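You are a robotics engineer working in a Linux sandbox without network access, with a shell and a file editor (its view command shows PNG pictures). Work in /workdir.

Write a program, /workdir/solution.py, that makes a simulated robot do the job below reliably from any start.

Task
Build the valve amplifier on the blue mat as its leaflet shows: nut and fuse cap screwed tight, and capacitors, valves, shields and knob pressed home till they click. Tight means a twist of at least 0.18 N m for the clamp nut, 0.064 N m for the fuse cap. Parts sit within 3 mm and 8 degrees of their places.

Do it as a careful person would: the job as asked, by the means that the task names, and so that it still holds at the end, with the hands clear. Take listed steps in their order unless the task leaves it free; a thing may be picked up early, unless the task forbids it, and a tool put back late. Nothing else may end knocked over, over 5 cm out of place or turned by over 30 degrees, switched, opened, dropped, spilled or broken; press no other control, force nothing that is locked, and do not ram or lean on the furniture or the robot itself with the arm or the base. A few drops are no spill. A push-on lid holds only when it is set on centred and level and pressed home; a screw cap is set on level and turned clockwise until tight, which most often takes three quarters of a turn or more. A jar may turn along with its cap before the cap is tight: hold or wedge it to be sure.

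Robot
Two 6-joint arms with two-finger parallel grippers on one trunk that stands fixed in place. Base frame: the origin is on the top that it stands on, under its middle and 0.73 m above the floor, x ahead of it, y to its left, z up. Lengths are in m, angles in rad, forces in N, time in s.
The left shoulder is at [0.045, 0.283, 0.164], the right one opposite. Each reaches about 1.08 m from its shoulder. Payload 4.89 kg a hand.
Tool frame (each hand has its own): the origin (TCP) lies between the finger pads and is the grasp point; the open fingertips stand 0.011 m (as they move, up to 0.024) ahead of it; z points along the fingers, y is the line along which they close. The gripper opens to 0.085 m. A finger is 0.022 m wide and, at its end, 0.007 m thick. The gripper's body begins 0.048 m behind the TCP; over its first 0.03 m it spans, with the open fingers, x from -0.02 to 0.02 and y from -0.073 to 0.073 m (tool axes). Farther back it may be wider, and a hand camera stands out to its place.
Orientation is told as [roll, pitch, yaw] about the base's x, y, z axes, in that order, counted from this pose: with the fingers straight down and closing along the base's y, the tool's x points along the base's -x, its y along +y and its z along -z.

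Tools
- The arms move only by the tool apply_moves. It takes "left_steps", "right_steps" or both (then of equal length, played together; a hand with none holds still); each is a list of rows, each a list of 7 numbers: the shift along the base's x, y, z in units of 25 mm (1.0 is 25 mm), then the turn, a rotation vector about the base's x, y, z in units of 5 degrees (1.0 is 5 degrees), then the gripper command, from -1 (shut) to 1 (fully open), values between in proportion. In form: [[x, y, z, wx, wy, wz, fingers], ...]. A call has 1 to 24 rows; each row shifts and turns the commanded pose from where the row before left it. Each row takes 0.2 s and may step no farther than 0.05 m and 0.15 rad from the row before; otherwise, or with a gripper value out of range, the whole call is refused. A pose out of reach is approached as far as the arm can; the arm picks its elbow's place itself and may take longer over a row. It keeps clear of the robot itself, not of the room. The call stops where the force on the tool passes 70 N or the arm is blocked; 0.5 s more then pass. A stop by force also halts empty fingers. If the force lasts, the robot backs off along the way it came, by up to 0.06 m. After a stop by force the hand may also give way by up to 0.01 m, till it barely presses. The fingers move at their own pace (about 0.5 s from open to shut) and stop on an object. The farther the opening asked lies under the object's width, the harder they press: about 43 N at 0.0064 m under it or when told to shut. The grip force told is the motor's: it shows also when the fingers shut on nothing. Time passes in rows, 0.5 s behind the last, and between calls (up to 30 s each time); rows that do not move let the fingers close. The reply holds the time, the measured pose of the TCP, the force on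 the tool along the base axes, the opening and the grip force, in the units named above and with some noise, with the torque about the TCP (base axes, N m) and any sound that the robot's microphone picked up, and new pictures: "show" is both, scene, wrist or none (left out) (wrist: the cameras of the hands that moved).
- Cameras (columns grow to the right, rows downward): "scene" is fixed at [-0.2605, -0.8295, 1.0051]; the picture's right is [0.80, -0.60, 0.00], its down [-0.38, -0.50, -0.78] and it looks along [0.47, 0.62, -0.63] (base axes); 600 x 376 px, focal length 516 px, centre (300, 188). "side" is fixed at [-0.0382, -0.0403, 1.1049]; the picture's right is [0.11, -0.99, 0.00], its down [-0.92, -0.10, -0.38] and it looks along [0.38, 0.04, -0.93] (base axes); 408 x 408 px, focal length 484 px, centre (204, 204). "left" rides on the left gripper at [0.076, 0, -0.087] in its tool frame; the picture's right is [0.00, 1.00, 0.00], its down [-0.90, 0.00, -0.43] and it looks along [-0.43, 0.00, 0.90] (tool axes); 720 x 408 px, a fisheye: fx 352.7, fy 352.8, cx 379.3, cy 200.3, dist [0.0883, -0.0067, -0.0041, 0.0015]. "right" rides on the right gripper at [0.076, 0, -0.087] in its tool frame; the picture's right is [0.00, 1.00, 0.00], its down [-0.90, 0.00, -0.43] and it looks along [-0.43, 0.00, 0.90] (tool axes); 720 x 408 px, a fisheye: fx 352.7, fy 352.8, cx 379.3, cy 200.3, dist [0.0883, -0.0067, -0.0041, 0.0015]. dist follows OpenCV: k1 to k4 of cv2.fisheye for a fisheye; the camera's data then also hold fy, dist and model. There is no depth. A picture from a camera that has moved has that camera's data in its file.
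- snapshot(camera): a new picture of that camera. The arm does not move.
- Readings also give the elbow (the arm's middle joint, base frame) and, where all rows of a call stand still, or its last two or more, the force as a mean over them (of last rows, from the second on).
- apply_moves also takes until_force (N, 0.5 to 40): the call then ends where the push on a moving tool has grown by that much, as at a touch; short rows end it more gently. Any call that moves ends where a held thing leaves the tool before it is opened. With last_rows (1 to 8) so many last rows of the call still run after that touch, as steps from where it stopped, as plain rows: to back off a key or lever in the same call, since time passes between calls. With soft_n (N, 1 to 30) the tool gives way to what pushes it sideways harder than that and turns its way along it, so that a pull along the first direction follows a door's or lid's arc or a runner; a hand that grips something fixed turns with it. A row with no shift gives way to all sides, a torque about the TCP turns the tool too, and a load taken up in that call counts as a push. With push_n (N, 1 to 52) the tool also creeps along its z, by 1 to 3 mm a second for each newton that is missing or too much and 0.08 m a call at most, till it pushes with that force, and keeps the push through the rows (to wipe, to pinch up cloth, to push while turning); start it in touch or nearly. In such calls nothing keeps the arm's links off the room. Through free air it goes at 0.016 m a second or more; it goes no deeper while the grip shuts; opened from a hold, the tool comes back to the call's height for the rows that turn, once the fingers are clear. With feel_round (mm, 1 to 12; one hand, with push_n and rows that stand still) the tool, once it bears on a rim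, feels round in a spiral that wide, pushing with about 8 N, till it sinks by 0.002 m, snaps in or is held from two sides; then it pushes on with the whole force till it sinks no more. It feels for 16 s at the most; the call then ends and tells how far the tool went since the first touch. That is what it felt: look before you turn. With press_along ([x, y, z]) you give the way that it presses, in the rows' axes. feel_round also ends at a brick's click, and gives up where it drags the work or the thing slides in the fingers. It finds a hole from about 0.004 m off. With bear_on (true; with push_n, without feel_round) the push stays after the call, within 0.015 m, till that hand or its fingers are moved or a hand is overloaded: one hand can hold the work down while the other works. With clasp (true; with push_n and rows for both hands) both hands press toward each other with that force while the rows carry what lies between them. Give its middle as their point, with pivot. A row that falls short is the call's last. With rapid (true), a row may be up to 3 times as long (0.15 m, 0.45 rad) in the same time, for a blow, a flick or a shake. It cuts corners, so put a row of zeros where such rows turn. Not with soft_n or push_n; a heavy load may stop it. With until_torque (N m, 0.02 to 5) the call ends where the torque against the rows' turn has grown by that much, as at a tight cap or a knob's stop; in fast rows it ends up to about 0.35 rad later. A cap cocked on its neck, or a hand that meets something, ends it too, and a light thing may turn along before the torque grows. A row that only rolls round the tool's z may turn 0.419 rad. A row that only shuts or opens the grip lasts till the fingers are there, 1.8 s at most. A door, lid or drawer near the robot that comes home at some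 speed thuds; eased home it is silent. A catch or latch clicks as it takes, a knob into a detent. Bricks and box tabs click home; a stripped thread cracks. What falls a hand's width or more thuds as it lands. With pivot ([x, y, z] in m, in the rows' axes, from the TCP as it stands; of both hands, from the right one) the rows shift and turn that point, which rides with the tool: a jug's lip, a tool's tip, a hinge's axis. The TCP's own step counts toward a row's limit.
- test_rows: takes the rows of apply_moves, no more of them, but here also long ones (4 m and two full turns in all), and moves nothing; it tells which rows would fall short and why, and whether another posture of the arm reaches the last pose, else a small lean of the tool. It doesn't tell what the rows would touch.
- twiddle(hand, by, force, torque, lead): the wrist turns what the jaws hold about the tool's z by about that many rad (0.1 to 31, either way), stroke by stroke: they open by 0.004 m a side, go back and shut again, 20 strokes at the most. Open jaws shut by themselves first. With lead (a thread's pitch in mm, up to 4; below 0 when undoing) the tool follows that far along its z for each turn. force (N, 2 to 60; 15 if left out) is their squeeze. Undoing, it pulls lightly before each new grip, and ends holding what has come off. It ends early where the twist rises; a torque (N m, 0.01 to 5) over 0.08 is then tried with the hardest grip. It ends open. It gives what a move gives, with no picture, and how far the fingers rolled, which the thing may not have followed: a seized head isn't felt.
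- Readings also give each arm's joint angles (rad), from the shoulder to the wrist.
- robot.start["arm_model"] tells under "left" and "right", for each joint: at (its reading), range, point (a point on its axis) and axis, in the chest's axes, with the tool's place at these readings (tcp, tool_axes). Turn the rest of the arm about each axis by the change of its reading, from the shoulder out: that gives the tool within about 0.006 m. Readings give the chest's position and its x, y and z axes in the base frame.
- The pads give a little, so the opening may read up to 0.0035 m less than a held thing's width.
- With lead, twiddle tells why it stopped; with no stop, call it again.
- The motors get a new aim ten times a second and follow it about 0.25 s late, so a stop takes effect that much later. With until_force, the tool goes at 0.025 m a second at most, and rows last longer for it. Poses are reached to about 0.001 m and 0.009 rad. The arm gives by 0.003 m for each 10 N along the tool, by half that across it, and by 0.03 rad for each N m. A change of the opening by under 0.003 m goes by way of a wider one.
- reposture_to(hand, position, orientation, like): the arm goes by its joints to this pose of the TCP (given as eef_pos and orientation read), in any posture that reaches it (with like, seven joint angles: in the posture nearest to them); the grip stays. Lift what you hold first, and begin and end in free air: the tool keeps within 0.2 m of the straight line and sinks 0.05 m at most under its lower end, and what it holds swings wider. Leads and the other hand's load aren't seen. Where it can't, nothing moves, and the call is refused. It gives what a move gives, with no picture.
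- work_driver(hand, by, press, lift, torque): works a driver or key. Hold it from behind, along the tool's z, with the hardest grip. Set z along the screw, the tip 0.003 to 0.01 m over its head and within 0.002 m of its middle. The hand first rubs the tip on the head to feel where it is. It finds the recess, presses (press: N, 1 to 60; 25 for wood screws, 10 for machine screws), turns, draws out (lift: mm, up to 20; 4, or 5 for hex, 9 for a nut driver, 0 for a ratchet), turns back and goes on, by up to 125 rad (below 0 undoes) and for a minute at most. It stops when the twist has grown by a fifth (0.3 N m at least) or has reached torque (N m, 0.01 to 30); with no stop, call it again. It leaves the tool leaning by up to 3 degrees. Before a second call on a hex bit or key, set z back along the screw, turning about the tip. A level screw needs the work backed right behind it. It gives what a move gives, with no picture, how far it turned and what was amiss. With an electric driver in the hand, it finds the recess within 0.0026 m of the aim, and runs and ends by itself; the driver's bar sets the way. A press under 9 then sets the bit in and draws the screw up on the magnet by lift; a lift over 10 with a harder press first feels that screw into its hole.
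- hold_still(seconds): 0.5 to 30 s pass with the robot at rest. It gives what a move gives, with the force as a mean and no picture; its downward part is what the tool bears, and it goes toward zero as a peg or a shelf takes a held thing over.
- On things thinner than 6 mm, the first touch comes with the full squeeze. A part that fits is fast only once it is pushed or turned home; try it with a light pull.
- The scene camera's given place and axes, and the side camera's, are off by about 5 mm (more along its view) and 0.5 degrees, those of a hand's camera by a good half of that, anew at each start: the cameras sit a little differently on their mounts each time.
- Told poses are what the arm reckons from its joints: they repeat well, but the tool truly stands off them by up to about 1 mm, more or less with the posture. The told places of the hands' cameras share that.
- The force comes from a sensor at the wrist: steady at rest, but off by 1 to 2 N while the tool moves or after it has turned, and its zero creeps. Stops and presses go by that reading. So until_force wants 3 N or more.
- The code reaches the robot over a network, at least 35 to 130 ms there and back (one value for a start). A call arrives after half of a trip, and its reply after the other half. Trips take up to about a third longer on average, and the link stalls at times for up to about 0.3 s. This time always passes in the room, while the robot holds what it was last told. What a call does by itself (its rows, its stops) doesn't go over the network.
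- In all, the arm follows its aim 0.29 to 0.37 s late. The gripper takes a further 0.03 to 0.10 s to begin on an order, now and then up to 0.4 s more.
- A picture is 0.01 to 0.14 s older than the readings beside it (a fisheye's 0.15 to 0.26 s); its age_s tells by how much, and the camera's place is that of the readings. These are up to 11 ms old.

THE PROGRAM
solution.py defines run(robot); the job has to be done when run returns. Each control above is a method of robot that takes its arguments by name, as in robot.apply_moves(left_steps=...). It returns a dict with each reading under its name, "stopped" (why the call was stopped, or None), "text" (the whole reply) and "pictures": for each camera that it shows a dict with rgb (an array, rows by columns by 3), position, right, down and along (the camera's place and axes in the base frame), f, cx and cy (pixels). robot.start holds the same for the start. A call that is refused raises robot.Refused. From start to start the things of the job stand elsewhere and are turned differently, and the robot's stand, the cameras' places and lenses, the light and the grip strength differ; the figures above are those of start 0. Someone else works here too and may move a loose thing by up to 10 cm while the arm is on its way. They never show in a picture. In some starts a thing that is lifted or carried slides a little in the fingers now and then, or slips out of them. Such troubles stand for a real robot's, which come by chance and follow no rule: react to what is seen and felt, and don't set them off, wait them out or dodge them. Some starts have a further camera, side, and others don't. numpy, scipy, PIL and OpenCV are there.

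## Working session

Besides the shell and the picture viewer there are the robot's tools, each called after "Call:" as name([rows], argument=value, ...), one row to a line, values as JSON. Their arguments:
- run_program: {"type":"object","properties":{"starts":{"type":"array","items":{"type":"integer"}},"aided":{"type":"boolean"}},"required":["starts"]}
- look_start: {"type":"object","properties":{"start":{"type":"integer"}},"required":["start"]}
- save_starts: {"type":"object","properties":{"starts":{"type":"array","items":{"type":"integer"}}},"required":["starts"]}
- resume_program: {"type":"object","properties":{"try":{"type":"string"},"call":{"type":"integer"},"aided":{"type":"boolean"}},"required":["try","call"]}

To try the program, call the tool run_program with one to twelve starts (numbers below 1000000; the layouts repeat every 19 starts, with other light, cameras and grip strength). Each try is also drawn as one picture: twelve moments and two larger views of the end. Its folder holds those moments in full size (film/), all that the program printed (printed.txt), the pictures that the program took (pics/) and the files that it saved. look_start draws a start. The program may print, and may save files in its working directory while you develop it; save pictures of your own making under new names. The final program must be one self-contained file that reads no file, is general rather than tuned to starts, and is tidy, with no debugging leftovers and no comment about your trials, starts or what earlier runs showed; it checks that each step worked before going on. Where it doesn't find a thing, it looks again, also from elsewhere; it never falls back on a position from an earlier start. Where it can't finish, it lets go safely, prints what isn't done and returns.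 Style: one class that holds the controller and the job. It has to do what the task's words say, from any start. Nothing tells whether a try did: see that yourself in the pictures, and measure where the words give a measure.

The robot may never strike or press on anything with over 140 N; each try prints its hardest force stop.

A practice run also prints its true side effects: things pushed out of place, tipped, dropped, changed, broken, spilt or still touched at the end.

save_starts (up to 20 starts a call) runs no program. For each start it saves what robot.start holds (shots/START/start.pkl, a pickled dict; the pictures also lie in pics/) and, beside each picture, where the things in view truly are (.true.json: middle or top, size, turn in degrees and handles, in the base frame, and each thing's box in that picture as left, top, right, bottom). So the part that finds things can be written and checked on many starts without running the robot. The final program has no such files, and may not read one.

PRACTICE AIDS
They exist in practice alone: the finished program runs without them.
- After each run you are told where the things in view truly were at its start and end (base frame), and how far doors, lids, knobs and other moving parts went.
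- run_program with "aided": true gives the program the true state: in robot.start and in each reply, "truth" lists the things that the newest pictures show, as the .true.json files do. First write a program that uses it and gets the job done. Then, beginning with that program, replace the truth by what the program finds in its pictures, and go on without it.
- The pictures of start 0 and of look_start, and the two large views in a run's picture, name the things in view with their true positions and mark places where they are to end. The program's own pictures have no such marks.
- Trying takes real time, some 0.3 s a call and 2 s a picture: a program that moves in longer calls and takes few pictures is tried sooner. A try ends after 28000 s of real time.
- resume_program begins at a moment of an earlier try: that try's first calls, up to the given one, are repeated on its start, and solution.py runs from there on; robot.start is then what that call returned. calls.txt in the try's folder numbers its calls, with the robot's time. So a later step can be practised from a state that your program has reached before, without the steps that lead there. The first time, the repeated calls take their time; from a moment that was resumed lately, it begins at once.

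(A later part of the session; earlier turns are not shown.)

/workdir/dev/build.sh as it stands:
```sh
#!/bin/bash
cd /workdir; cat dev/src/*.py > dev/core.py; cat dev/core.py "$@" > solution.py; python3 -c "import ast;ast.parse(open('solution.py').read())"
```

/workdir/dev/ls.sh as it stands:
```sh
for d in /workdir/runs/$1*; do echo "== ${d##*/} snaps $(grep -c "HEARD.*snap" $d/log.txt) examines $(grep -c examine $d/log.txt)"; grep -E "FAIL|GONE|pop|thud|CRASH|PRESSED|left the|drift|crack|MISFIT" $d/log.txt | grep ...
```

Call:
run_program(starts=[180,185], aided=true)

```text
start 180: the program ran to its end; ended at 1829 s after 788 calls; force stops 0; side effects: none; picture: runs/040_start180/film.png
truly, at the start (base frame, m): amplifier chassis middle [0.241, -0.005, 0.046], turned -90.0 degrees; ring transformer middle [0.094, 0.258, 0.014], turned 137.0 degrees; clamp dish middle [0.283, 0.21, 0.007], turned -54.0 degrees; cartridge fuse middle [0.381, -0.115, 0.022], turned -90.0 degrees; clamp nut middle [0.337, 0.111, 0.012], turned 107.0 degrees; fuse cap middle [0.469, -0.303, 0.015], turned 132.0 degrees; can capacitor middle [0.274, -0.193, 0.023], turned -40.0 degrees; can capacitor middle [0.086, -0.007, 0.021], turned -18.0 degrees; small valve middle [0.163, -0.207, 0.028], turned -112.0 degrees; small valve middle [0.212, -0.318, 0.012], turned 178.0 degrees; valve shield middle [0.16, -0.292, 0.023], turned 159.0 degrees; valve shield middle [0.139, -0.019, 0.023], turned 88.0 degrees; large valve middle [0.374, -0.172, 0.039], turned 178.0 degrees; large valve middle [0.363, 0.308, 0.037], turned -43.0 degrees; volume knob middle [0.429, -0.23, 0.011], turned 74.0 degrees; amplifier leaflet middle [0.584, 0.023, 0.133], turned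 -88.0 degrees
truly, at the end (base frame, m): amplifier chassis middle [0.241, -0.005, 0.046], turned -90.0 degrees; ring transformer middle [0.271, -0.016, 0.061], turned 100.0 degrees; clamp dish middle [0.271, -0.016, 0.079], turned -89.0 degrees; clamp nut middle [0.271, -0.017, 0.088], turned 20.0 degrees; fuse cap middle [0.276, -0.105, 0.07], turned 62.0 degrees; can capacitor middle [0.278, 0.105, 0.068], turned -80.0 degrees; can capacitor middle [0.278, 0.057, 0.068], turned -97.0 degrees; small valve middle [0.207, 0.045, 0.073], turned -92.0 degrees; small valve middle [0.208, -0.055, 0.073], turned -139.0 degrees; valve shield middle [0.207, 0.045, 0.069], turned -141.0 degrees; valve shield middle [0.208, -0.055, 0.069], turned 44.0 degrees; large valve middle [0.207, 0.101, 0.084], turned -146.0 degrees; large valve middle [0.208, -0.111, 0.084], turned -57.0 degrees; volume knob middle [0.201, -0.005, 0.059], turned 175.0 degrees
The amplifier is built.
cpu 247

start 185: the program ran to its end; ended at 1414 s after 632 calls; force stops 0; side effects: none; picture: runs/040_start185/film.png
truly, at the start (base frame, m): amplifier chassis middle [0.291, 0.145, 0.046], turned -90.0 degrees; ring transformer middle [0.269, 0.339, 0.016], turned 6.0 degrees; clamp dish middle [0.122, 0.138, 0.005], turned 160.0 degrees; cartridge fuse middle [0.431, 0.035, 0.022], turned -90.0 degrees; clamp nut middle [0.465, 0.266, 0.012], turned -35.0 degrees; fuse cap middle [0.36, -0.028, 0.015], turned -72.0 degrees; can capacitor middle [0.481, -0.092, 0.023], turned 123.0 degrees; can capacitor middle [0.476, -0.019, 0.023], turned -74.0 degrees; small valve middle [0.482, 0.356, 0.028], turned -92.0 degrees; small valve middle [0.208, -0.101, 0.028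], turned 152.0 degrees; valve shield middle [0.376, -0.076, 0.024], turned 154.0 degrees; valve shield middle [0.274, -0.07, 0.024], turned 179.0 degrees; large valve middle [0.304, 0.463, 0.037], turned -39.0 degrees; large valve middle [0.371, 0.323, 0.039], turned 100.0 degrees; volume knob middle [0.106, -0.015, 0.009], turned 138.0 degrees; amplifier leaflet middle [0.62, 0.138, 0.133], turned -90.0 degrees
truly, at the end (base frame, m): amplifier chassis middle [0.29, 0.145, 0.046], turned -90.0 degrees; ring transformer middle [0.32, 0.133, 0.061], turned -11.0 degrees; clamp dish middle [0.32, 0.133, 0.079], turned 176.0 degrees; cartridge fuse middle [0.324, 0.045, 0.063], turned -88.0 degrees; clamp nut middle [0.32, 0.133, 0.088], turned -116.0 degrees; fuse cap middle [0.324, 0.045, 0.07], turned -117.0 degrees; can capacitor middle [0.328, 0.207, 0.068], turned 72.0 degrees; can capacitor middle [0.328, 0.255, 0.068], turned -179.0 degrees; small valve middle [0.257, 0.196, 0.073], turned -149.0 degrees; small valve middle [0.256, 0.096, 0.073], turned 174.0 degrees; valve shield middle [0.257, 0.196, 0.069], turned 111.0 degrees; valve shield middle [0.256, 0.096, 0.069], turned 138.0 degrees; large valve middle [0.256, 0.04, 0.084], turned -133.0 degrees; large valve middle [0.257, 0.252, 0.084], turned 20.0 degrees; volume knob middle [0.25, 0.146, 0.059], turned 137.0 degrees
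The amplifier is built.
cpu 142
```

```bash
cd /workdir; sh dev/ls.sh 040; for s in 180 185; do grep -A4 SHIFT runs/040_start$s/log.txt | grep -E "chassis|SURVEY" | cut -c1-100; done; cp -r dev/src dev/src.040; dev/build.sh
```

```text
== 040_start180 snaps 9 examines 1
128 263   MISFIT ('transformer', 12, 30, 0)
147 317   locate v [38, 39] GONE 
148 319   PICKFAIL w60.4 g0
270 549   MISFIT ('nut', 12, 30, 31)
442 1120   MISFIT ('capacitor', -110, 38, 0)
735 1716   MISFIT ('large valve', -106, -33, 0)
== 040_start185 snaps 9 examines 0
136 254   MISFIT ('dish', 12, 30, 28)
270 651   MISFIT ('fuse', 100, 35, 0)
333 765   MISFIT ('fuse cap', 100, 35, 10.3)
93 209   chassis v 24 False moved [0. 0.] s-0.04 err [16.1 57.8] hold err [-0.   0.6 -0.3] tilt 0/0
128 263 SURVEY True cpu 20 fuse [ 381 -115] 0 s0.40; capacitor [ 274 -193] 0 s0.87; shield [ 161 -29
236 500   chassis v 60 False moved [0. 0.] s0.15 err [-6.9  4.4] hold err [-0.2 -0.5  0.2] tilt 0/0
270 549 SURVEY True cpu 17 fuse [ 381 -115] 0 s0.40; capacitor [ 274 -193] 0 s0.86; knob [ 430 -229]
274 573   chassis v 72 True moved [-0.1 -0. ] s0.61 err [0.2 0.1] hold err [ 0.4 -0.3 -0.2] tilt 0/0
408 1070   chassis v 84 False moved [0. 0.] s0.01 err [-21.7 -20.2] hold err [-0.1  0.1  0. ] tilt 0
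442 1120 SURVEY True cpu 16 knob [ 430 -229] 0 s0.85; shield [141 -19] 5 s0.84; shield [ 161 -295] 7
447 1143   chassis v 96 True moved [-0.4 -0.2] s0.71 err [-0.  -0.2] hold err [ 0.  -0.8  0. ] tilt 
700 1662   chassis v 125 False moved [0. 0.] s0.02 err [ 23.1 -44. ] hold err [0.3 0.2 2.9] tilt 0/0
735 1716 SURVEY True cpu 10 knob [ 430 -229] 0 s0.88; large valve [363 307] 1 s0.69
739 1730   chassis v 137 True moved [0.8 0.1] s0.58 err [0.6 0.4] hold err [0.8 0.8 1.9] tilt 0/0
102 205   chassis v 25 False moved [0. 0.] s-0.06 err [16.2 56.3] hold err [ 1.  -0.3  0.2] tilt 0/0
136 254 SURVEY True cpu 17 fuse [432  35] 0 s0.40; shield [275 -71] 0 s0.88; capacitor [477 -19] 0 s
141 278   chassis v 37 True moved [-0.2  0.5] s0.67 err [ 0.6 -0.2] hold err [ 0.8 -0.  -0.2] tilt 0
236 601   chassis v 46 False moved [0. 0.] s0.07 err [-6.2  4. ] hold err [ 0.5  0.1 -0.3] tilt 0/0
270 651 SURVEY True cpu 18 shield [275 -71] 0 s0.86; shield [377 -76] 0 s0.82; capacitor [477 -19] 0
275 676   chassis v 58 True moved [-0.1  0.5] s0.50 err [0.7 0.1] hold err [ 0.  -0.   0.1] tilt 0/0
299 715   chassis v 62 False moved [0. 0.] s0.04 err [-21.1 -20.5] hold err [ 0.2 -0.4 -0.7] tilt 0/
333 765 SURVEY True cpu 16 shield [275 -71] 0 s0.88; shield [377 -76] 0 s0.83; capacitor [477 -19] 0
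338 788   chassis v 74 True moved [-0.7  0.5] s0.51 err [ 0.3 -0. ] hold err [ 0.3  0.2 -0.5] tilt 0
465 1103   chassis v 89 False moved [0. 0.] s0.02 err [ 24.7 -43.9] hold err [ 0.4 -0.   0.4] tilt 0
499 1153 SURVEY True cpu 11 shield [377 -76] 0 s0.82; knob [106 -16] 0 s0.74; large valve [372 323] 
504 1171   chassis v 101 True moved [0.4 0.6] s0.65 err [1.5 0. ] hold err [-0.1  0.   0.5] tilt 0/0
```

```bash
cd /workdir; awk '$1>=85 && $1<=222' runs/040_start180/log.txt | cut -c1-330
```

```text
87 199   picked w55.3 g22
87 199 SHIFT
87 199 NOTRAVEL left [0.16, 0.03, 0.64, 0.0, 0.0, -2.57] [0.44, 0.29, 0.64, 0.0, 0.0, -1.57]
93 209   chassis v 24 False moved [0. 0.] s-0.04 err [16.1 57.8] hold err [-0.   0.6 -0.3] tilt 0/0
128 263 SURVEY True cpu 20 fuse [ 381 -115] 0 s0.40; capacitor [ 274 -193] 0 s0.87; shield [ 161 -295] 7 s0.87; shield [141 -19] 5 s0.87; capacitor [85 -7] 0 s0.82; knob [ 430 -229] 0 s0.80; dish [283 210] 0 s0.79; nut [337 111] 0 s0.77; large valve [ 374 -173] 0 s0.72; large valve [363 307] 1 s0.69; fuse cap [ 470 -301] 0 s0.64
128 263   MISFIT ('transformer', 12, 30, 0)
132 288   chassis v 36 True moved [0.3 0.4] s0.81 err [0.3 0.3] hold err [0.6 0.7 0.3] tilt 0/0
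135 299     until_force=3 -> FORCE  togo 0.3 off [1.1 1. ] F [ 0.4  0.  -3. ] w54.7 
139 303   STAYS transformer s0.53 surplus 526; off-place -104
139 303   INSTALLED ('transformer', 12, 30, 0)
139 303 PICK dish [282.5 210.3   2.2] right direct (x0.0 z24.4 a0.0) risk 0.4
147 317   locate v [38, 39] GONE 
148 319   PICKFAIL w60.4 g0
197 411 SURVEY True cpu 26 fuse [ 381 -116] 0 s0.40; shield [141 -19] 5 s0.91; capacitor [85 -7] 0 s0.84; capacitor [ 274 -193] 0 s0.84; shield [ 161 -295] 7 s0.82; nut [337 111] 0 s0.78; knob [ 430 -229] 0 s0.76; large valve [ 374 -173] 0 s0.73; fuse cap [ 469 -303] 0 s0.71; dish [379 215] 0 s0.68; large valve [363 307] 1 s0.67
197 411 PICK dish [379.  214.9   2.4] left direct (x0.0 z24.4 a0.0) risk 0.4
205 447   locate v [54, 55] moved [ 0.  -0.  -0.2] 0deg s0.74 err [ 0.1 -0.1 -0.2] tilt 0/0 
210 456   picked w44.8 g22
213 460   chassis v 56 True moved [-0.1  0.4] s0.64 err [-0.   0.3] hold err [-0.7  0.   0.4] tilt 0/0
216 468     until_force=3 -> FORCE  togo 0.3 off [-0.2  0.3] F [-0.4  0.6  0.7] w44.8 
220 472   STAYS dish s0.68 surplus 532; off-place -33
220 472   INSTALLED ('dish', 12, 30, 28)
220 472 PICK nut [337.1 111.1   2.1] left direct (x0.0 z33.1 a0.0) risk 0.4
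```

```bash
cd /workdir; cmp solution.py dev/core.py && tail -3 solution.py; md5sum solution.py; cp solution.py dev/final_041.py
```

```text
def run(robot):
    AmplifierBuilder(robot).run()
cc0b39e0f6ec70ae27c5a95823bf3c62  solution.py
```

Call:
run_program(starts=[210,211,213,216,219,222,224,226])

```text
start 210: the program ran to its end; ended at 1249 s after 493 calls; force stops 0; side effects: none; picture: runs/041_start210/film.png
truly, at the start (base frame, m): amplifier chassis middle [0.291, 0.095, 0.046], turned -90.0 degrees; ring transformer middle [0.228, 0.443, 0.014], turned -49.0 degrees; clamp dish middle [0.289, 0.3, 0.007], turned -73.0 degrees; cartridge fuse middle [0.431, -0.015, 0.022], turned -90.0 degrees; clamp nut middle [0.437, 0.29, 0.012], turned 50.0 degrees; fuse cap middle [0.161, 0.083, 0.013], turned 56.0 degrees; can capacitor middle [0.269, -0.165, 0.023], turned -52.0 degrees; can capacitor middle [0.113, 0.031, 0.021], turned -155.0 degrees; small valve middle [0.347, 0.346, 0.028], turned 160.0 degrees; small valve middle [0.292, -0.08, 0.028], turned 119.0 degrees; valve shield middle [0.357, -0.101, 0.024], turned 30.0 degrees; valve shield middle [0.486, 0.079, 0.024], turned -152.0 degrees; large valve middle [0.393, 0.107, 0.039], turned -135.0 degrees; large valve middle [0.158, 0.3, 0.037], turned 99.0 degrees; volume knob middle [0.484, -0.068, 0.011], turned -2.0 degrees; key switch middle [0.471, -0.24, 0.011], turned -90.0 degrees
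truly, at the end (base frame, m): amplifier chassis middle [0.291, 0.095, 0.046], turned -90.0 degrees; ring transformer middle [0.32, 0.083, 0.061], turned -67.0 degrees; clamp dish middle [0.32, 0.083, 0.079], turned -25.0 degrees; cartridge fuse middle [0.326, -0.006, 0.063], turned -68.0 degrees; clamp nut middle [0.321, 0.083, 0.088], turned -52.0 degrees; fuse cap middle [0.325, -0.005, 0.07], turned 62.0 degrees; can capacitor middle [0.329, 0.157, 0.068], turned -108.0 degrees; can capacitor middle [0.329, 0.205, 0.068], turned -119.0 degrees; small valve middle [0.258, 0.145, 0.073], turned 69.0 degrees; small valve middle [0.257, 0.045, 0.073], turned 154.0 degrees; valve shield middle [0.258, 0.145, 0.069], turned 45.0 degrees; valve shield middle [0.257, 0.045, 0.069], turned 127.0 degrees; large valve middle [0.258, 0.201, 0.084], turned -170.0 degrees; large valve middle [0.257, -0.011, 0.084], turned 67.0 degrees; volume knob middle [0.251, 0.095, 0.059], turned 43.0 degrees
The amplifier is built.

start 211: the program ran to its end; ended at 1173 s after 491 calls; force stops 0; side effects: none; picture: runs/041_start211/film.png
truly, at the start (base frame, m): amplifier chassis middle [0.317, 0.133, 0.046], turned -91.0 degrees; ring transformer middle [0.15, 0.158, 0.014], turned 116.0 degrees; clamp dish middle [0.272, 0.338, 0.007], turned 59.0 degrees; cartridge fuse middle [0.431, -0.015, 0.022], turned -90.0 degrees; clamp nut middle [0.415, 0.33, 0.012], turned 18.0 degrees; fuse cap middle [0.408, -0.2, 0.015], turned -66.0 degrees; can capacitor middle [0.388, -0.069, 0.023], turned -4.0 degrees; can capacitor middle [0.113, -0.028, 0.021], turned -116.0 degrees; small valve middle [0.47, 0.267, 0.028], turned 167.0 degrees; small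 valve middle [0.115, 0.028, 0.026], turned 10.0 degrees; valve shield middle [0.323, -0.109, 0.024], turned -41.0 degrees; valve shield middle [0.233, -0.192, 0.024], turned -120.0 degrees; large valve middle [0.428, 0.432, 0.037], turned 89.0 degrees; large valve middle [0.469, 0.19, 0.039], turned 88.0 degrees; volume knob middle [0.118, -0.164, 0.009], turned 24.0 degrees; amplifier leaflet middle [0.627, 0.166, 0.133], turned -92.0 degrees
truly, at the end (base frame, m): amplifier chassis middle [0.317, 0.132, 0.046], turned -91.0 degrees; ring transformer middle [0.346, 0.119, 0.061], turned 132.0 degrees; clamp dish middle [0.346, 0.119, 0.079], turned 41.0 degrees; clamp nut middle [0.346, 0.119, 0.088], turned -30.0 degrees; fuse cap middle [0.349, 0.031, 0.07], turned 4.0 degrees; can capacitor middle [0.356, 0.193, 0.068], turned 20.0 degrees; can capacitor middle [0.357, 0.241, 0.068], turned 148.0 degrees; small valve middle [0.282, 0.083, 0.073], turned -178.0 degrees; small valve middle [0.285, 0.183, 0.073], turned 36.0 degrees; valve shield middle [0.285, 0.183, 0.069], turned -9.0 degrees; valve shield middle [0.282, 0.083, 0.069], turned -23.0 degrees; large valve middle [0.286, 0.239, 0.084], turned 32.0 degrees; large valve middle [0.281, 0.027, 0.084], turned 29.0 degrees; volume knob middle [0.277, 0.133, 0.059], turned 27.0 degrees
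The amplifier is built.

start 213: the program ran to its end; ended at 1536 s after 634 calls; force stops 0; side effects: none; picture: runs/041_start213/film.png
truly, at the start (base frame, m): amplifier chassis middle [0.241, -0.005, 0.046], turned -90.0 degrees; ring transformer middle [0.392, 0.337, 0.014], turned 125.0 degrees; clamp dish middle [0.22, 0.325, 0.005], turned -138.0 degrees; cartridge fuse middle [0.381, -0.115, 0.022], turned -90.0 degrees; clamp nut middle [0.163, 0.175, 0.012], turned 3.0 degrees; fuse cap middle [0.328, -0.092, 0.013], turned -161.0 degrees; can capacitor middle [0.141, -0.214, 0.022], turned -163.0 degrees; can capacitor middle [0.114, -0.035, 0.021], turned -119.0 degrees; small valve middle [0.09, 0.074, 0.026], turned 158.0 degrees; small valve middle [0.429, -0.162, 0.028], turned -95.0 degrees; valve shield middle [0.319, -0.183, 0.024], turned -42.0 degrees; valve shield middle [0.221, -0.231, 0.024], turned -16.0 degrees; large valve middle [0.331, -0.041, 0.016], turned -24.0 degrees; large valve middle [0.102, -0.116, 0.037], turned -30.0 degrees; volume knob middle [0.359, 0.193, 0.011], turned 17.0 degrees; keypad leaflet middle [0.58, -0.57, 0.133], turned -90.0 degrees
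truly, at the end (base frame, m): amplifier chassis middle [0.24, -0.005, 0.046], turned -90.0 degrees; ring transformer middle [0.27, -0.017, 0.061], turned 94.0 degrees; clamp dish middle [0.27, -0.018, 0.079], turned -159.0 degrees; cartridge fuse middle [0.275, -0.105, 0.063], turned -98.0 degrees; clamp nut middle [0.27, -0.017, 0.088], turned -62.0 degrees; fuse cap middle [0.275, -0.105, 0.07], turned -76.0 degrees; can capacitor middle [0.279, 0.105, 0.068], turned -177.0 degrees; can capacitor middle [0.278, 0.057, 0.068], turned -28.0 degrees; small valve middle [0.207, 0.045, 0.073], turned 118.0 degrees; small valve middle [0.207, -0.055, 0.073], turned -60.0 degrees; valve shield middle [0.207, 0.045, 0.069], turned 46.0 degrees; valve shield middle [0.207, -0.055, 0.069], turned 8.0 degrees; large valve middle [0.207, -0.111, 0.084], turned -56.0 degrees; large valve middle [0.208, 0.101, 0.084], turned -35.0 degrees; volume knob middle [0.2, -0.005, 0.059], turned 76.0 degrees
The amplifier is built.

start 216: the program ran to its end; ended at 1716 s after 703 calls; force stops 0; side effects: none; picture: runs/041_start216/film.png
truly, at the start (base frame, m): amplifier chassis middle [0.241, -0.005, 0.046], turned -90.0 degrees; ring transformer middle [0.154, 0.329, 0.014], turned 20.0 degrees; clamp dish middle [0.291, 0.187, 0.007], turned -21.0 degrees; cartridge fuse middle [0.381, -0.115, 0.022], turned -90.0 degrees; clamp nut middle [0.386, 0.182, 0.012], turned 12.0 degrees; fuse cap middle [0.041, -0.066, 0.013], turned 155.0 degrees; can capacitor middle [0.302, -0.242, 0.023], turned 77.0 degrees; can capacitor middle [0.231, -0.203, 0.023], turned 147.0 degrees; small valve middle [0.334, -0.276, 0.012], turned -18.0 degrees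; small valve middle [0.408, -0.219, 0.028], turned 105.0 degrees; valve shield middle [-0.014, -0.108, 0.022], turned 130.0 degrees; valve shield middle [0.292, -0.183, 0.024], turned 113.0 degrees; large valve middle [0.191, 0.226, 0.039], turned 169.0 degrees; large valve middle [0.099, 0.028, 0.037], turned 89.0 degrees; volume knob middle [0.341, -0.031, 0.011], turned -2.0 degrees; amplifier leaflet middle [0.578, 0.016, 0.133], turned -90.0 degrees
truly, at the end (base frame, m): amplifier chassis middle [0.241, -0.006, 0.046], turned -90.0 degrees; ring transformer middle [0.27, -0.018, 0.061], turned -2.0 degrees; clamp dish middle [0.271, -0.018, 0.079], turned -69.0 degrees; clamp nut middle [0.271, -0.018, 0.088], turned -57.0 degrees; fuse cap middle [0.276, -0.106, 0.07], turned -162.0 degrees; can capacitor middle [0.279, 0.056, 0.068], turned -168.0 degrees; can capacitor middle [0.279, 0.104, 0.068], turned -163.0 degrees; small valve middle [0.208, -0.055, 0.073], turned 129.0 degrees; small valve middle [0.208, 0.045, 0.073], turned 149.0 degrees; valve shield middle [0.208, 0.045, 0.069], turned 103.0 degrees; valve shield middle [0.208, -0.055, 0.069], turned 68.0 degrees; large valve middle [0.208, 0.101, 0.084], turned 162.0 degrees; large valve middle [0.208, -0.111, 0.084], turned 106.0 degrees; volume knob middle [0.201, -0.005, 0.059], turned 108.0 degrees
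The amplifier is built.

start 219: the program ran to its end; ended at 1255 s after 503 calls; force stops 0; side effects: none; picture: runs/041_start219/film.png
truly, at the start (base frame, m): amplifier chassis middle [0.3, -0.079, 0.046], turned -88.0 degrees; ring transformer middle [0.106, -0.039, 0.014], turned -144.0 degrees; clamp dish middle [0.477, 0.262, 0.005], turned -176.0 degrees; cartridge fuse middle [0.431, -0.165, 0.022], turned -90.0 degrees; clamp nut middle [0.383, 0.12, 0.012], turned 141.0 degrees; fuse cap middle [0.427, -0.346, 0.015], turned -41.0 degrees; can capacitor middle [0.468, -0.203, 0.023], turned 15.0 degrees; can capacitor middle [0.354, -0.278, 0.023], turned 96.0 degrees; small valve middle [0.442, 0.189, 0.028], turned -165.0 degrees; small valve middle [0.386, -0.103, 0.026], turned 52.0 degrees; valve shield middle [0.411, -0.226, 0.024], turned 4.0 degrees; valve shield middle [0.19, -0.141, 0.023], turned -75.0 degrees; large valve middle [0.248, 0.157, 0.039], turned 101.0 degrees; large valve middle [0.448, -0.288, 0.039], turned -86.0 degrees; volume knob middle [0.481, -0.021, 0.011], turned -86.0 degrees; amplifier leaflet middle [0.627, -0.134, 0.133], turned -88.0 degrees
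truly, at the end (base frame, m): amplifier chassis middle [0.299, -0.08, 0.046], turned -88.0 degrees; ring transformer middle [0.33, -0.092, 0.061], turned -109.0 degrees; clamp dish middle [0.33, -0.092, 0.079], turned -164.0 degrees; cartridge fuse middle [0.337, -0.179, 0.063], turned -89.0 degrees; clamp nut middle [0.329, -0.091, 0.088], turned 23.0 degrees; fuse cap middle [0.337, -0.179, 0.07], turned -76.0 degrees; can capacitor middle [0.334, 0.031, 0.068], turned 81.0 degrees; can capacitor middle [0.335, -0.017, 0.068], turned -142.0 degrees; small valve middle [0.265, -0.031, 0.073], turned -172.0 degrees; small valve middle [0.267, -0.131, 0.073], turned 114.0 degrees; valve shield middle [0.265, -0.031, 0.069], turned 62.0 degrees; valve shield middle [0.267, -0.131, 0.069], turned -43.0 degrees; large valve middle [0.269, -0.187, 0.084], turned 89.0 degrees; large valve middle [0.263, 0.025, 0.084], turned -29.0 degrees; volume knob middle [0.259, -0.081, 0.059], turned 19.0 degrees
The amplifier is built.

start 222: the program ran to its end; ended at 1184 s after 481 calls; force stops 0; side effects: none; picture: runs/041_start222/film.png
truly, at the start (base frame, m): amplifier chassis middle [0.295, 0.019, 0.046], turned -88.0 degrees; ring transformer middle [0.118, 0.114, 0.014], turned 170.0 degrees; clamp dish middle [0.277, 0.384, 0.005], turned -118.0 degrees; cartridge fuse middle [0.431, -0.065, 0.022], turned -90.0 degrees; clamp nut middle [0.04, 0.178, 0.01], turned -13.0 degrees; fuse cap middle [0.15, -0.012, 0.013], turned -134.0 degrees; can capacitor middle [0.185, 0.044, 0.021], turned 175.0 degrees; can capacitor middle [0.489, -0.112, 0.023], turned -21.0 degrees; small valve middle [0.385, 0.095, 0.012], turned -96.0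 degrees; small valve middle [0.235, -0.175, 0.028], turned -63.0 degrees; valve shield middle [0.414, -0.158, 0.024], turned 0.0 degrees; valve shield middle [0.353, -0.248, 0.024], turned 127.0 degrees; large valve middle [0.431, 0.243, 0.039], turned -12.0 degrees; large valve middle [0.361, 0.371, 0.037], turned 25.0 degrees; volume knob middle [0.481, -0.187, 0.011], turned -98.0 degrees; key switch middle [0.471, -0.29, 0.011], turned -90.0 degrees
truly, at the end (base frame, m): amplifier chassis middle [0.294, 0.018, 0.046], turned -88.0 degrees; ring transformer middle [0.325, 0.007, 0.061], turned -174.0 degrees; clamp dish middle [0.326, 0.007, 0.079], turned -117.0 degrees; clamp nut middle [0.325, 0.007, 0.088], turned -132.0 degrees; fuse cap middle [0.333, -0.081, 0.07], turned 106.0 degrees; can capacitor middle [0.328, 0.129, 0.068], turned -173.0 degrees; can capacitor middle [0.33, 0.081, 0.068], turned 11.0 degrees; small valve middle [0.263, -0.033, 0.073], turned -102.0 degrees; small valve middle [0.26, 0.067, 0.073], turned -73.0 degrees; valve shield middle [0.26, 0.067, 0.069], turned 38.0 degrees; valve shield middle [0.263, -0.033, 0.069], turned -148.0 degrees; large valve middle [0.258, 0.123, 0.084], turned -7.0 degrees; large valve middle [0.265, -0.089, 0.084], turned -41.0 degrees; volume knob middle [0.254, 0.017, 0.059], turned -127.0 degrees
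The amplifier is built.

start 224: the program ran to its end; ended at 1374 s after 579 calls; force stops 0; side effects: none; picture: runs/041_start224/film.png
truly, at the start (base frame, m): amplifier chassis middle [0.204, -0.062, 0.045], turned 87.0 degrees; ring transformer middle [0.348, 0.222, 0.016], turned 166.0 degrees; clamp dish middle [0.114, 0.207, 0.005], turned 102.0 degrees; cartridge fuse middle [0.431, -0.165, 0.022], turned -90.0 degrees; clamp nut middle [0.259, 0.138, 0.012], turned -52.0 degrees; fuse cap middle [0.149, -0.287, 0.013], turned -159.0 degrees; can capacitor middle [0.361, 0.027, 0.023], turned 74.0 degrees; can capacitor middle [0.334, -0.121, 0.023], turned -58.0 degrees; small valve middle [0.453, -0.269, 0.028], turned -122.0 degrees; small valve middle [0.47, 0.175, 0.028], turned 77.0 degrees; valve shield middle [0.402, -0.222, 0.024], turned -177.0 degrees; valve shield middle [0.348, -0.183, 0.024], turned -103.0 degrees; large valve middle [0.41, 0.264, 0.014], turned -171.0 degrees; large valve middle [0.225, 0.196, 0.039], turned 166.0 degrees; volume knob middle [0.343, -0.298, 0.011], turned 56.0 degrees; amplifier leaflet middle [0.618, -0.041, 0.133], turned -90.0 degrees
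truly, at the end (base frame, m): amplifier chassis middle [0.201, -0.063, 0.045], turned 88.0 degrees; ring transformer middle [0.17, -0.05, 0.06], turned 95.0 degrees; clamp dish middle [0.17, -0.05, 0.078], turned 14.0 degrees; clamp nut middle [0.17, -0.05, 0.086], turned 177.0 degrees; fuse cap middle [0.168, 0.038, 0.068], turned 140.0 degrees; can capacitor middle [0.16, -0.124, 0.066], turned 76.0 degrees; can capacitor middle [0.159, -0.172, 0.066], turned -32.0 degrees; small valve middle [0.232, -0.114, 0.072], turned -129.0 degrees; small valve middle [0.235, -0.014, 0.072], turned 49.0 degrees; valve shield middle [0.232, -0.114, 0.069], turned 149.0 degrees; valve shield middle [0.235, -0.014, 0.069], turned -86.0 degrees; large valve middle [0.236, 0.042, 0.084], turned 135.0 degrees; large valve middle [0.23, -0.17, 0.084], turned 146.0 degrees; volume knob middle [0.24, -0.064, 0.059], turned 163.0 degrees
The amplifier is built.

start 226: the program ran to its end; ended at 6747 s after 1409 calls; force stops 4, the hardest at 70 N; side effects: none; picture: runs/041_start226/film.png
truly, at the start (base frame, m): amplifier chassis middle [0.287, 0.126, 0.046], turned -89.0 degrees; ring transformer middle [0.297, 0.495, 0.014], turned -76.0 degrees; clamp dish middle [0.141, 0.276, 0.005], turned -62.0 degrees; cartridge fuse middle [0.431, 0.035, 0.022], turned -90.0 degrees; clamp nut middle [0.374, 0.326, 0.012], turned -169.0 degrees; fuse cap middle [0.474, -0.024, 0.015], turned -101.0 degrees; can capacitor middle [0.226, -0.145, 0.023], turned 36.0 degrees; can capacitor middle [0.357, -0.149, 0.023], turned 130.0 degrees; small valve middle [0.385, 0.451, 0.01], turned 174.0 degrees; small valve middle [0.493, 0.236, 0.028], turned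 143.0 degrees; valve shield middle [0.168, -0.064, 0.022], turned 53.0 degrees; valve shield middle [0.139, 0.089, 0.022], turned -64.0 degrees; large valve middle [0.468, 0.027, 0.039], turned 28.0 degrees; large valve middle [0.396, 0.211, 0.039], turned 149.0 degrees; volume knob middle [0.289, -0.082, 0.011], turned -173.0 degrees; amplifier leaflet middle [0.636, 0.247, 0.133], turned -89.0 degrees
truly, at the end (base frame, m): amplifier chassis middle [0.287, 0.126, 0.046], turned -89.0 degrees; ring transformer middle [0.317, 0.114, 0.061], turned -159.0 degrees; clamp dish middle [0.317, 0.114, 0.08], turned 146.0 degrees; cartridge fuse middle [0.431, 0.035, 0.022], turned -90.0 degrees; clamp nut middle [0.317, 0.115, 0.088], turned 135.0 degrees; fuse cap middle [0.474, -0.024, 0.015], turned -101.0 degrees; can capacitor middle [0.226, -0.145, 0.023], turned 36.0 degrees; can capacitor middle [0.357, -0.149, 0.023], turned 130.0 degrees; small valve middle [0.385, 0.451, 0.01], turned 174.0 degrees; small valve middle [0.493, 0.236, 0.028], turned 143.0 degrees; valve shield middle [0.168, -0.064, 0.022], turned 53.0 degrees; valve shield middle [0.139, 0.089, 0.022], turned -64.0 degrees; large valve middle [0.468, 0.027, 0.039], turned 28.0 degrees; large valve middle [0.396, 0.211, 0.039], turned 149.0 degrees; volume knob middle [0.289, -0.082, 0.011], turned -173.0 degrees
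Not fitted: nut, fuse, fuse cap, capacitor, capacitor, small valve, small valve, shield, shield, large valve, large valve, knob
```

```bash
cd /workdir; python3 - <<'E'
L=[l.split() for l in open('runs/041_start226/calls.txt') if l[0].isdigit()]
t0=0;out=[]
for l in L:
    n,t,name=int(l[0]),float(l[1]),l[3]; d=t-t0; t0=t
    if n>60 and (name=='twiddle' or d>12 or len(l)>4): out.append(f"{n}:{name[:2]}{d:.0f}"+(' '.join(l[4:]))[:40])
print(' '.join(out))
E
head -3 runs/041_start226/calls.txt; ls runs/041_start226/pics | grep png | sed -n '20,60p' | tr '\n' ' '
```

```text
62:ap35 250:ap24 272:tw9 274:tw9 276:tw9 278:tw9 280:tw9 282:tw8 284:tw9 286:tw9 288:tw9 290:tw9 292:tw9 294:tw9 296:tw9 298:tw9 300:tw9 302:tw9 304:tw9 306:tw9 308:tw9 310:tw9 312:tw9 325:tw9 327:tw9 329:tw9 331:tw9 333:tw9 335:tw9 337:tw9 339:tw9 341:tw9 343:tw1 345:tw9 347:tw9 349:tw9 351:tw8 353:tw9 355:tw8 357:tw8 359:tw8 361:tw9 363:tw8 365:tw9 367:tw9 380:tw9 382:tw9 384:tw8 386:tw9 388:tw8 390:tw9 392:tw9 394:tw9 396:tw9 398:tw9 400:tw9 402:tw9 404:tw9 406:tw8 408:tw9 410:tw9 412:tw9 414:tw9 416:tw9 418:tw9 420:tw9 465:ap24 487:tw9 489:tw9 491:tw9 493:tw9 495:tw9 497:tw9 499:tw9 501:tw9 503:tw9 505:tw9 507:tw9 509:tw9 511:tw9 513:tw9 515:tw9 517:tw9 519:tw9 521:tw9 523:tw9 525:tw9 527:tw8 539:tw9 541:tw9 543:tw9 545:tw9 547:tw9 549:tw9 551:tw9 553:tw9 555:tw9 557:tw9 559:tw9 561:tw9 563:tw9 565:tw9 567:tw9 569:tw8 571:tw9 573:tw9 575:tw9 577:tw9 579:tw9 592:tw9 594:tw9 596:tw9 598:tw9 600:tw9 602:tw9 604:tw9 606:tw9 608:tw9 610:tw9 612:tw9 614:tw9 616:tw9 618:tw8 620:tw9 622:tw9 624:tw9 626:tw9 628:tw9 630:tw9 632:tw8 664:tw9 666:tw9 668:tw9 670:tw9 672:tw9 674:tw9 676:tw9 678:tw9 680:tw9 682:tw9 684:tw9 686:tw9 688:tw9 690:tw9 692:tw9 694:tw9 696:tw9 698:tw9 700:tw9 702:tw9 704:tw9 717:tw9 719:tw9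 721:tw9 723:tw9 725:tw9 727:tw9 729:tw9 731:tw9 733:tw9 735:tw9 737:tw9 739:tw8 741:tw9 743:tw9 745:tw9 747:tw8 749:tw8 751:tw8 753:tw9 755:tw9 757:tw9 769:tw9 771:tw9 773:tw9 775:tw9 777:tw9 779:tw9 781:tw9 783:tw9 785:tw8 787:tw9 789:tw8 791:tw9 793:tw9 795:tw9 797:tw9 799:tw9 801:tw9 803:tw9 805:tw8 807:tw8 809:tw9 842:tw9 844:tw9 846:tw9 848:tw9 850:tw9 852:tw9 854:tw9 856:tw9 858:tw9 860:tw9 862:tw9 864:tw8 866:tw8 868:tw8 870:tw8 872:tw8 874:tw8 876:tw9 878:tw9 880:tw9 882:tw9 894:tw9 896:tw9 898:tw9 900:tw9 902:tw9 904:tw9 906:tw8 908:tw9 910:tw9 912:tw9 914:tw9 916:tw9 918:tw9 920:tw9 922:tw9 924:tw8 926:tw9 928:tw9 930:tw9 932:tw9 934:tw9 946:tw9 948:tw9 950:tw9 952:tw9 954:tw9 956:tw9 958:tw9 960:tw9 962:tw9 964:tw9 966:tw9 968:tw9 970:tw9 972:tw9 974:tw9 976:tw8 978:tw9 980:tw9 982:tw9 984:tw9 986:tw9 1031:ap24 1054:tw9 1056:tw8 1058:tw9 1060:tw9 1062:tw9 1064:tw8 1066:tw9 1068:tw9 1070:tw9 1072:tw8 1074:tw9 1076:tw9 1078:tw9 1080:tw9 1082:tw9 1084:tw9 1086:tw9 1088:tw9 1090:tw9 1092:tw9 1094:tw9 1107:tw9 1109:tw9 1111:tw9 1113:tw9 1115:tw9 1117:tw9 1119:tw9 1121:tw9 1123:tw9 1125:tw9 1127:tw9 1129:tw9 1131:tw9 1133:tw9 1135:tw9 1137:tw9 1139:tw9 1141:tw9 1143:tw9 1145:tw9 1147:tw9 1160:tw9 1162:tw9 1164:tw9 1166:tw9 1168:tw9 1170:tw9 1172:tw9 1174:tw9 1176:tw1 1178:tw9 1180:tw8 1182:tw9 1184:tw9 1186:tw8 1188:tw9 1190:tw8 1192:tw9 1194:tw9 1196:tw9 1198:tw8 1200:tw9 1202:tw9 1234:tw8 1236:tw9 1238:tw9 1240:tw9 1242:tw9 1244:tw9 1246:tw9 1248:tw9 1250:tw9 1252:tw9 1254:tw9 1256:tw9 1258:tw9 1260:tw9 1262:tw9 1264:tw9 1266:tw9 1268:tw9 1270:tw9 1272:tw9 1274:tw9 1279:tw9 1281:tw9 1283:tw9 1285:tw9 1287:tw9 1289:tw8 1291:tw9 1293:tw9 1295:tw9 1308:tw9 1310:tw9 1312:tw9 1314:tw9 1316:tw9 1318:tw9 1320:tw9 1322:tw9 1324:tw9 1326:tw1 1328:tw9 1330:tw1 1332:tw9 1334:tw9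 1336:tw9 1338:tw8 1340:tw9 1342:tw9 1344:tw8 1346:tw9 1348:tw9 1350:tw9 1352:tw9 1365:tw9 1367:tw9 1369:tw9 1371:tw9 1373:tw9 1375:tw9 1377:tw8 1379:tw9 1381:tw9 1383:tw9 1385:tw9 1387:tw9 1389:tw9 1391:tw9 1393:tw9 1395:tw9 1397:tw9 1399:tw9 1401:tw9 1403:tw9 1405:tw9
1 1.3 s apply_moves
2 2.6 s apply_moves
3 5.7 s apply_moves
062_right.png 068_left.png 072_left.png 075_left.png 080_left.png 085_left.png 089_left.png 092_left.png 097_left.png 1016_left.png 101_left.png 104_left.png 1077_left.png 1080_left.png 1083_left.png 1086_left.png 1089_left.png 108_left.png 1093_right.png 1096_right.png 1099_right.png 1102_right.png 1105_right.png 1108_right.png 1112_left.png 1117_left.png 111_left.png 1126_left.png 115_left.png 1181_left.png 118_left.png 1235_left.png 123_left.png 126_left.png 1297_left.png 1302_left.png 1310_left.png 131_left.png 134_left.png 1386_left.png 138_left.png 
```

View /workdir/runs/041_start226/film.png

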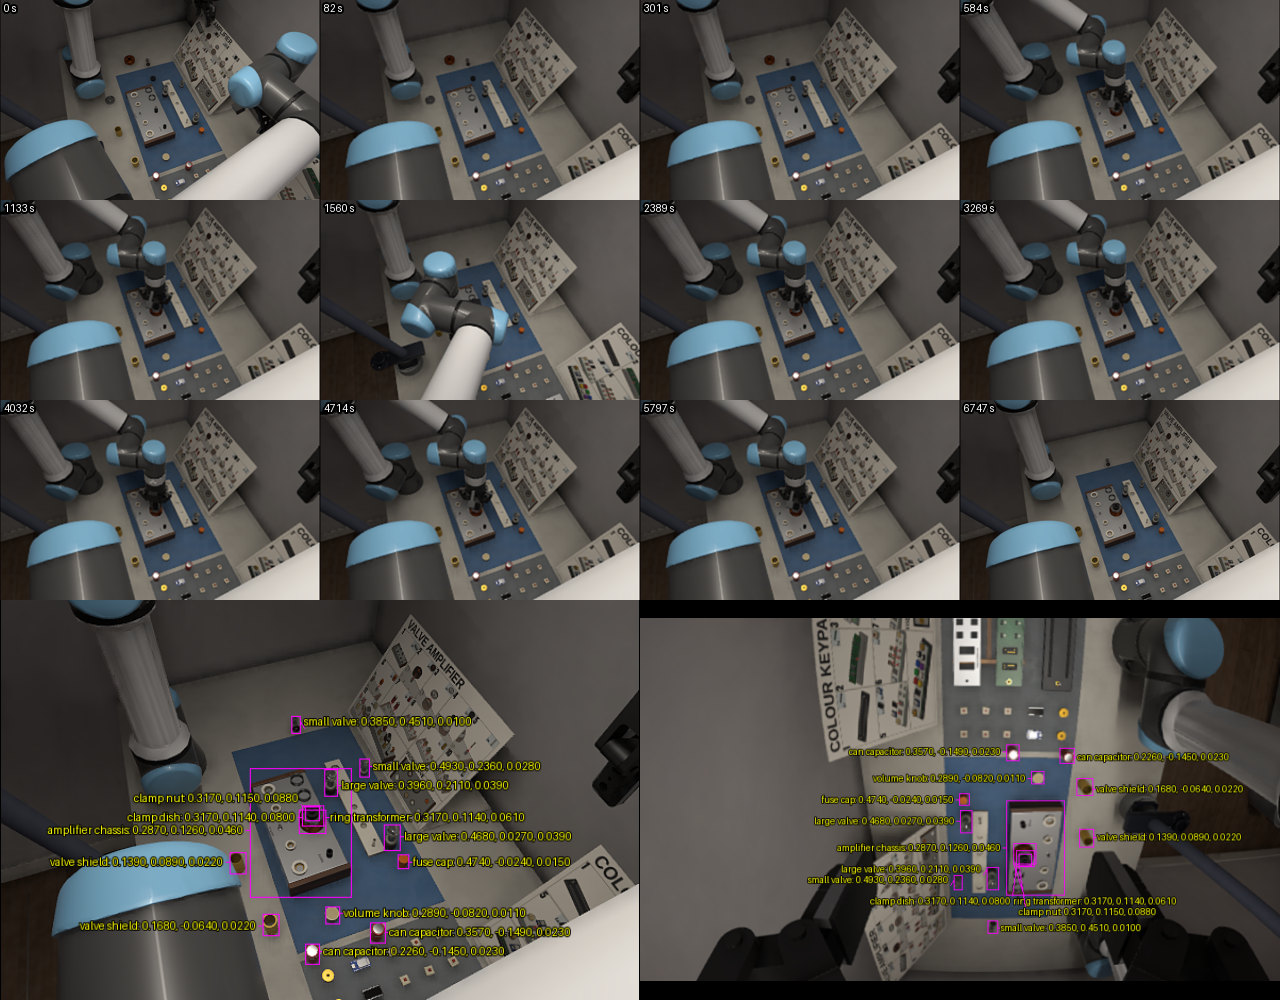

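```bash
cd /workdir; cat dev/res.py; grep -A28 "PICK nut" runs/038_start206/log.txt | cut -c1-190
```

```text
def resumed(robot,run,call):
    d=pickle.load(open('/workdir/runs/%s/log.pkl'%run,'rb'))
    robot.start['arm_model']=d['start']['arm_model']
    b=L0(Spy(robot)); st,cl=d['states'][max(k for k in d['states'] if k<=call)]; aimed=b.aimed; vars(b).update(pickle.loads(st)); b.clutter=cl; b.aimed=aimed
    for p in b.parts+b.seats+b.first_parts+b.examined: p.kind=KINDS[p.kind.name]
    return b
def pull(b,seat,force=6):
    plans=[p for p in (b.plan_fitting(h,side_hold(seat.kind),seat) for h in HANDS) if p]
    plan=min(plans,key=lambda p:p.risk+0.3*(b.parked[p.hand] is not None)); h=plan.hand; b.asked[h]=plan.opening; b.approach(plan); b.glide(h,plan.pose,0.004,until_force=4); b.heard=''
    b.set_opening(h,0.0); z=b.pose(h)[2]; st=b.glide(h,shifted(b.aimed[h],0.008*UP),0.0006,until_force=force)
    print('pull',seat.fixture,'stopped',bool(st),'rose %.1f'%(1e3*(b.pose(h)[2]-z)),b.heard,b.reading[h+'_wrist_force']); b.heard=''
    if not st: b.glide(h,shifted(b.aimed[h],-0.014*UP),0.0006,until_force=10); print(' pressed back',b.heard)
    b.let_go(plan)
110 214 PICK nut [288.8 280.5   2.1] right direct (x0.0 z33.1 a0.0) risk 0.4
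118 228   locate v [27, 28] moved [-0.2 -0.2 -0. ] 0deg s0.27 notruth 
123 236   picked w26.8 g37
127 240   chassis v 29 True moved [0.  0.1] s0.55 err [] hold notruth
130 250     push_n=6 feel_round=3 -> SANK  togo 5.9 off [ 0.  -0.3] F [-0.8 -0.1  0.8] w26.8 
133 263     by=3.1 torque=0.28 lead=1 ->   togo 5.1 off [-0.3 -0.5] roll 1.57 rolled 3.107/2 T-0.09 F [-0.1 -1.4 10.5] w40.8 
135 277     by=3.1 torque=0.28 lead=1 ->   togo 6.2 off [-0.7 -0.1] roll 1.58 rolled 3.107/2 T-0.08 F [-0.3 -1.2  9.8] w40.4 
137 291     by=3.1 torque=0.28 lead=1 ->   togo 4.0 off [-0.6 -0.2] roll 1.58 rolled 3.107/2 T-0.09 F [-0.1 -1.4 10. ] w39.1 
139 305     by=3.1 torque=0.28 lead=1 ->   togo 4.1 off [-0.3 -0.5] roll 1.58 rolled 3.107/2 T-0.09 F [-0.2 -1.6 10.3] w40.4 
141 319     by=3.1 torque=0.28 lead=1 ->   togo 3.8 off [-0.1 -0.5] roll 1.57 rolled 3.107/2 T-0.08 F [-0.1 -1.4 10.3] w40.4 
143 333     by=3.1 torque=0.28 lead=1 ->   togo 3.0 off [-0.5 -0.2] roll 1.58 rolled 3.107/2 T-0.08 F [ 0.1 -1.6 10.1] w39.1 
145 347     by=3.1 torque=0.28 lead=1 ->   togo 3.2 off [-0.4 -0.7] roll 1.58 rolled 3.107/2 T-0.09 F [-0.1 -1.6  9.8] w39.6 
147 361     by=3.1 torque=0.28 lead=1 ->   togo 3.0 off [-0.3 -0.5] roll 1.57 rolled 3.107/2 T-0.10 F [-0.3 -1.5  9.6] w40.4 
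149 375     by=3.1 torque=0.28 lead=1 ->   togo 1.2 off [-0.3 -0.4] roll 1.57 rolled 3.107/2 T-0.09 F [ 0.  -1.6  9.7] w40.4 
151 390     by=3.1 torque=0.28 lead=1 ->   togo 1.3 off [-0.6 -0.3] roll 1.57 rolled 3.107/2 T-0.08 F [-0.1 -1.7  9.6] w40.8 
153 404     by=3.1 torque=0.28 lead=1 ->   togo 0.6 off [-0.1 -0.6] roll 1.58 rolled 3.107/2 T-0.09 F [-0.2 -1.3 10. ] w40.8 
155 418     by=3.1 torque=0.28 lead=1 ->   togo 0.3 off [-0.6 -0.3] roll 1.58 rolled 3.107/2 T-0.07 F [-0.2 -1.4  9.7] w40.8 
157 439     by=3.1 torque=0.28 lead=1 -> TORQUE  togo -0.1 off [ 0.3 -0.2] roll 0.14 rolled 1.414/3 T-0.01 F [-0.4 -0.4 -0.1] w40.4 
159 455     by=3.1 torque=0.28 lead=1 -> TORQUE  togo -0.4 off [-0.2 -0.4] roll -1.40 rolled 0.0/2 T0.04 F [ 0.   0.5 -7.7] w40.4 
161 458   INSTALLED ('nut', 12, 30, 31)
161 458 PICK fuse [430.8 -65.3   6. ] right direct (x0.0 z46.3 a0.0) risk 0.8
169 469   locate v [30, 31] moved [-0.3  0.7 -0. ] 0deg s0.26 notruth 
174 478   picked w6.5 g36
178 482   chassis v 32 True moved [-0.1 -0.2] s0.55 err [] hold notruth
181 490     until_force=3 -> FORCE  togo 0.0 off [-0.2 -0.6] F [-0.1 -0.3  0.4] w6.5 
186 495   STAYS fuse s0.16 surplus 22; off-place -0
186 495   INSTALLED ('fuse', 100, 35, 0)
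186 495 PICK fuse cap [ 397.5 -169.9    2.1] right direct (x0.0 z36.0 a0.0) risk 0.4
194 509   locate v [34, 35] moved [-0.4  0.5 -0.1] 0deg s0.59 notruth 
```

```bash
cd /workdir; python3 - <<'E'
import glob,os,cv2,numpy as np
L=[l.split() for l in open('runs/041_start226/calls.txt') if l[0].isdigit()]
t0=0;out=[]
for l in L:
    n,t,name=int(l[0]),float(l[1]),l[3]; d=t-t0; t0=t
    if 196<n<276 or 310<n<328: out.append(f"{n}:{name[:2]}{d:.1f}")
print(' '.join(out)); print(L[267])
S=[int(l[0]) for l in L if l[3]=='snapshot']
F=sorted((f for f in glob.glob('runs/041_start226/pics/*.png') if '/000_' not in f),key=lambda f:int(os.path.basename(f).split('_')[0]))
print(len(S),len(F)); F=F[len(F)-len(S):]
P=[(s,f) for s,f in zip(S,F) if 205<s<272 or 466<s<487]
print([(s,os.path.basename(f)) for s,f in P])
T=[]
for s,f in P[-12:]:
    im=cv2.imread(f)[110:330,250:510]; im=cv2.resize(im,None,fx=1.4,fy=1.4); cv2.putText(im,str(s),(4,20),0,.7,(0,255,255),2); T.append(im)
while len(T)%4: T.append(T[0]*0)
os.path.exists('pics/a.png') and os.remove('pics/a.png')
cv2.imwrite('pics/a.png',np.vstack([np.hstack(T[i:i+4]) for i in range(0,len(T),4)]))
E
```

```text
197:ap1.6 198:ap3.2 199:ap2.7 200:ho1.2 201:sn0.1 202:ap1.8 203:ap5.1 204:ap3.4 205:ho1.3 206:sn0.1 207:ap2.1 208:ho1.3 209:sn0.1 210:ap2.1 211:ho1.2 212:sn0.1 213:ap3.3 214:ho1.2 215:sn0.1 216:ap2.5 217:ho1.3 218:sn0.1 219:ap5.6 220:ap3.4 221:ho1.3 222:sn0.0 223:ap3.4 224:ho1.2 225:sn0.1 226:ap2.1 227:ho1.3 228:sn0.1 229:ap2.3 230:ho1.3 231:sn0.1 232:ap2.7 233:ho1.3 234:sn0.0 235:ap2.4 236:ho1.2 237:sn0.1 238:ap4.5 239:ap5.6 240:ap1.3 241:ho1.3 242:sn0.1 243:ap5.8 244:ap1.9 245:ho1.2 246:sn0.1 247:ap4.0 248:ho1.2 249:sn0.1 250:ap24.0 251:ho1.2 252:sn0.1 253:ap1.9 254:ap3.1 255:ap3.1 256:ho1.3 257:sn0.0 258:ap2.7 259:ap1.9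 260:ap1.1 261:ap1.7 262:ap1.1 263:ap2.4 264:ap0.9 265:ho1.3 266:sn0.1 267:ap1.3 268:ap2.7 269:ap4.2 270:ap1.1 271:ap3.4 272:tw8.9 273:ap5.5 274:tw8.9 275:ap5.5 311:ap5.6 312:tw8.8 313:ap1.1 314:ap3.2 315:ap1.7 316:ap2.9 317:ap0.9 318:ho1.3 319:sn0.1 320:ap1.3 321:ap2.7 322:ap5.7 323:ap1.1 324:ap3.2 325:tw8.6 326:ap5.7 327:tw8.6
['268', '546.2', 's', 'apply_moves']
119 119
[(206, '240_left.png'), (209, '243_left.png'), (212, '246_left.png'), (215, '249_left.png'), (218, '252_left.png'), (222, '257_right.png'), (225, '260_right.png'), (228, '263_right.png'), (231, '266_right.png'), (234, '269_right.png'), (237, '273_right.png'), (242, '278_left.png'), (246, '282_left.png'), (249, '286_left.png'), (252, '290_left.png'), (257, '295_left.png'), (266, '304_left.png'), (468, '526_left.png'), (473, '531_left.png'), (481, '539_left.png')]
```

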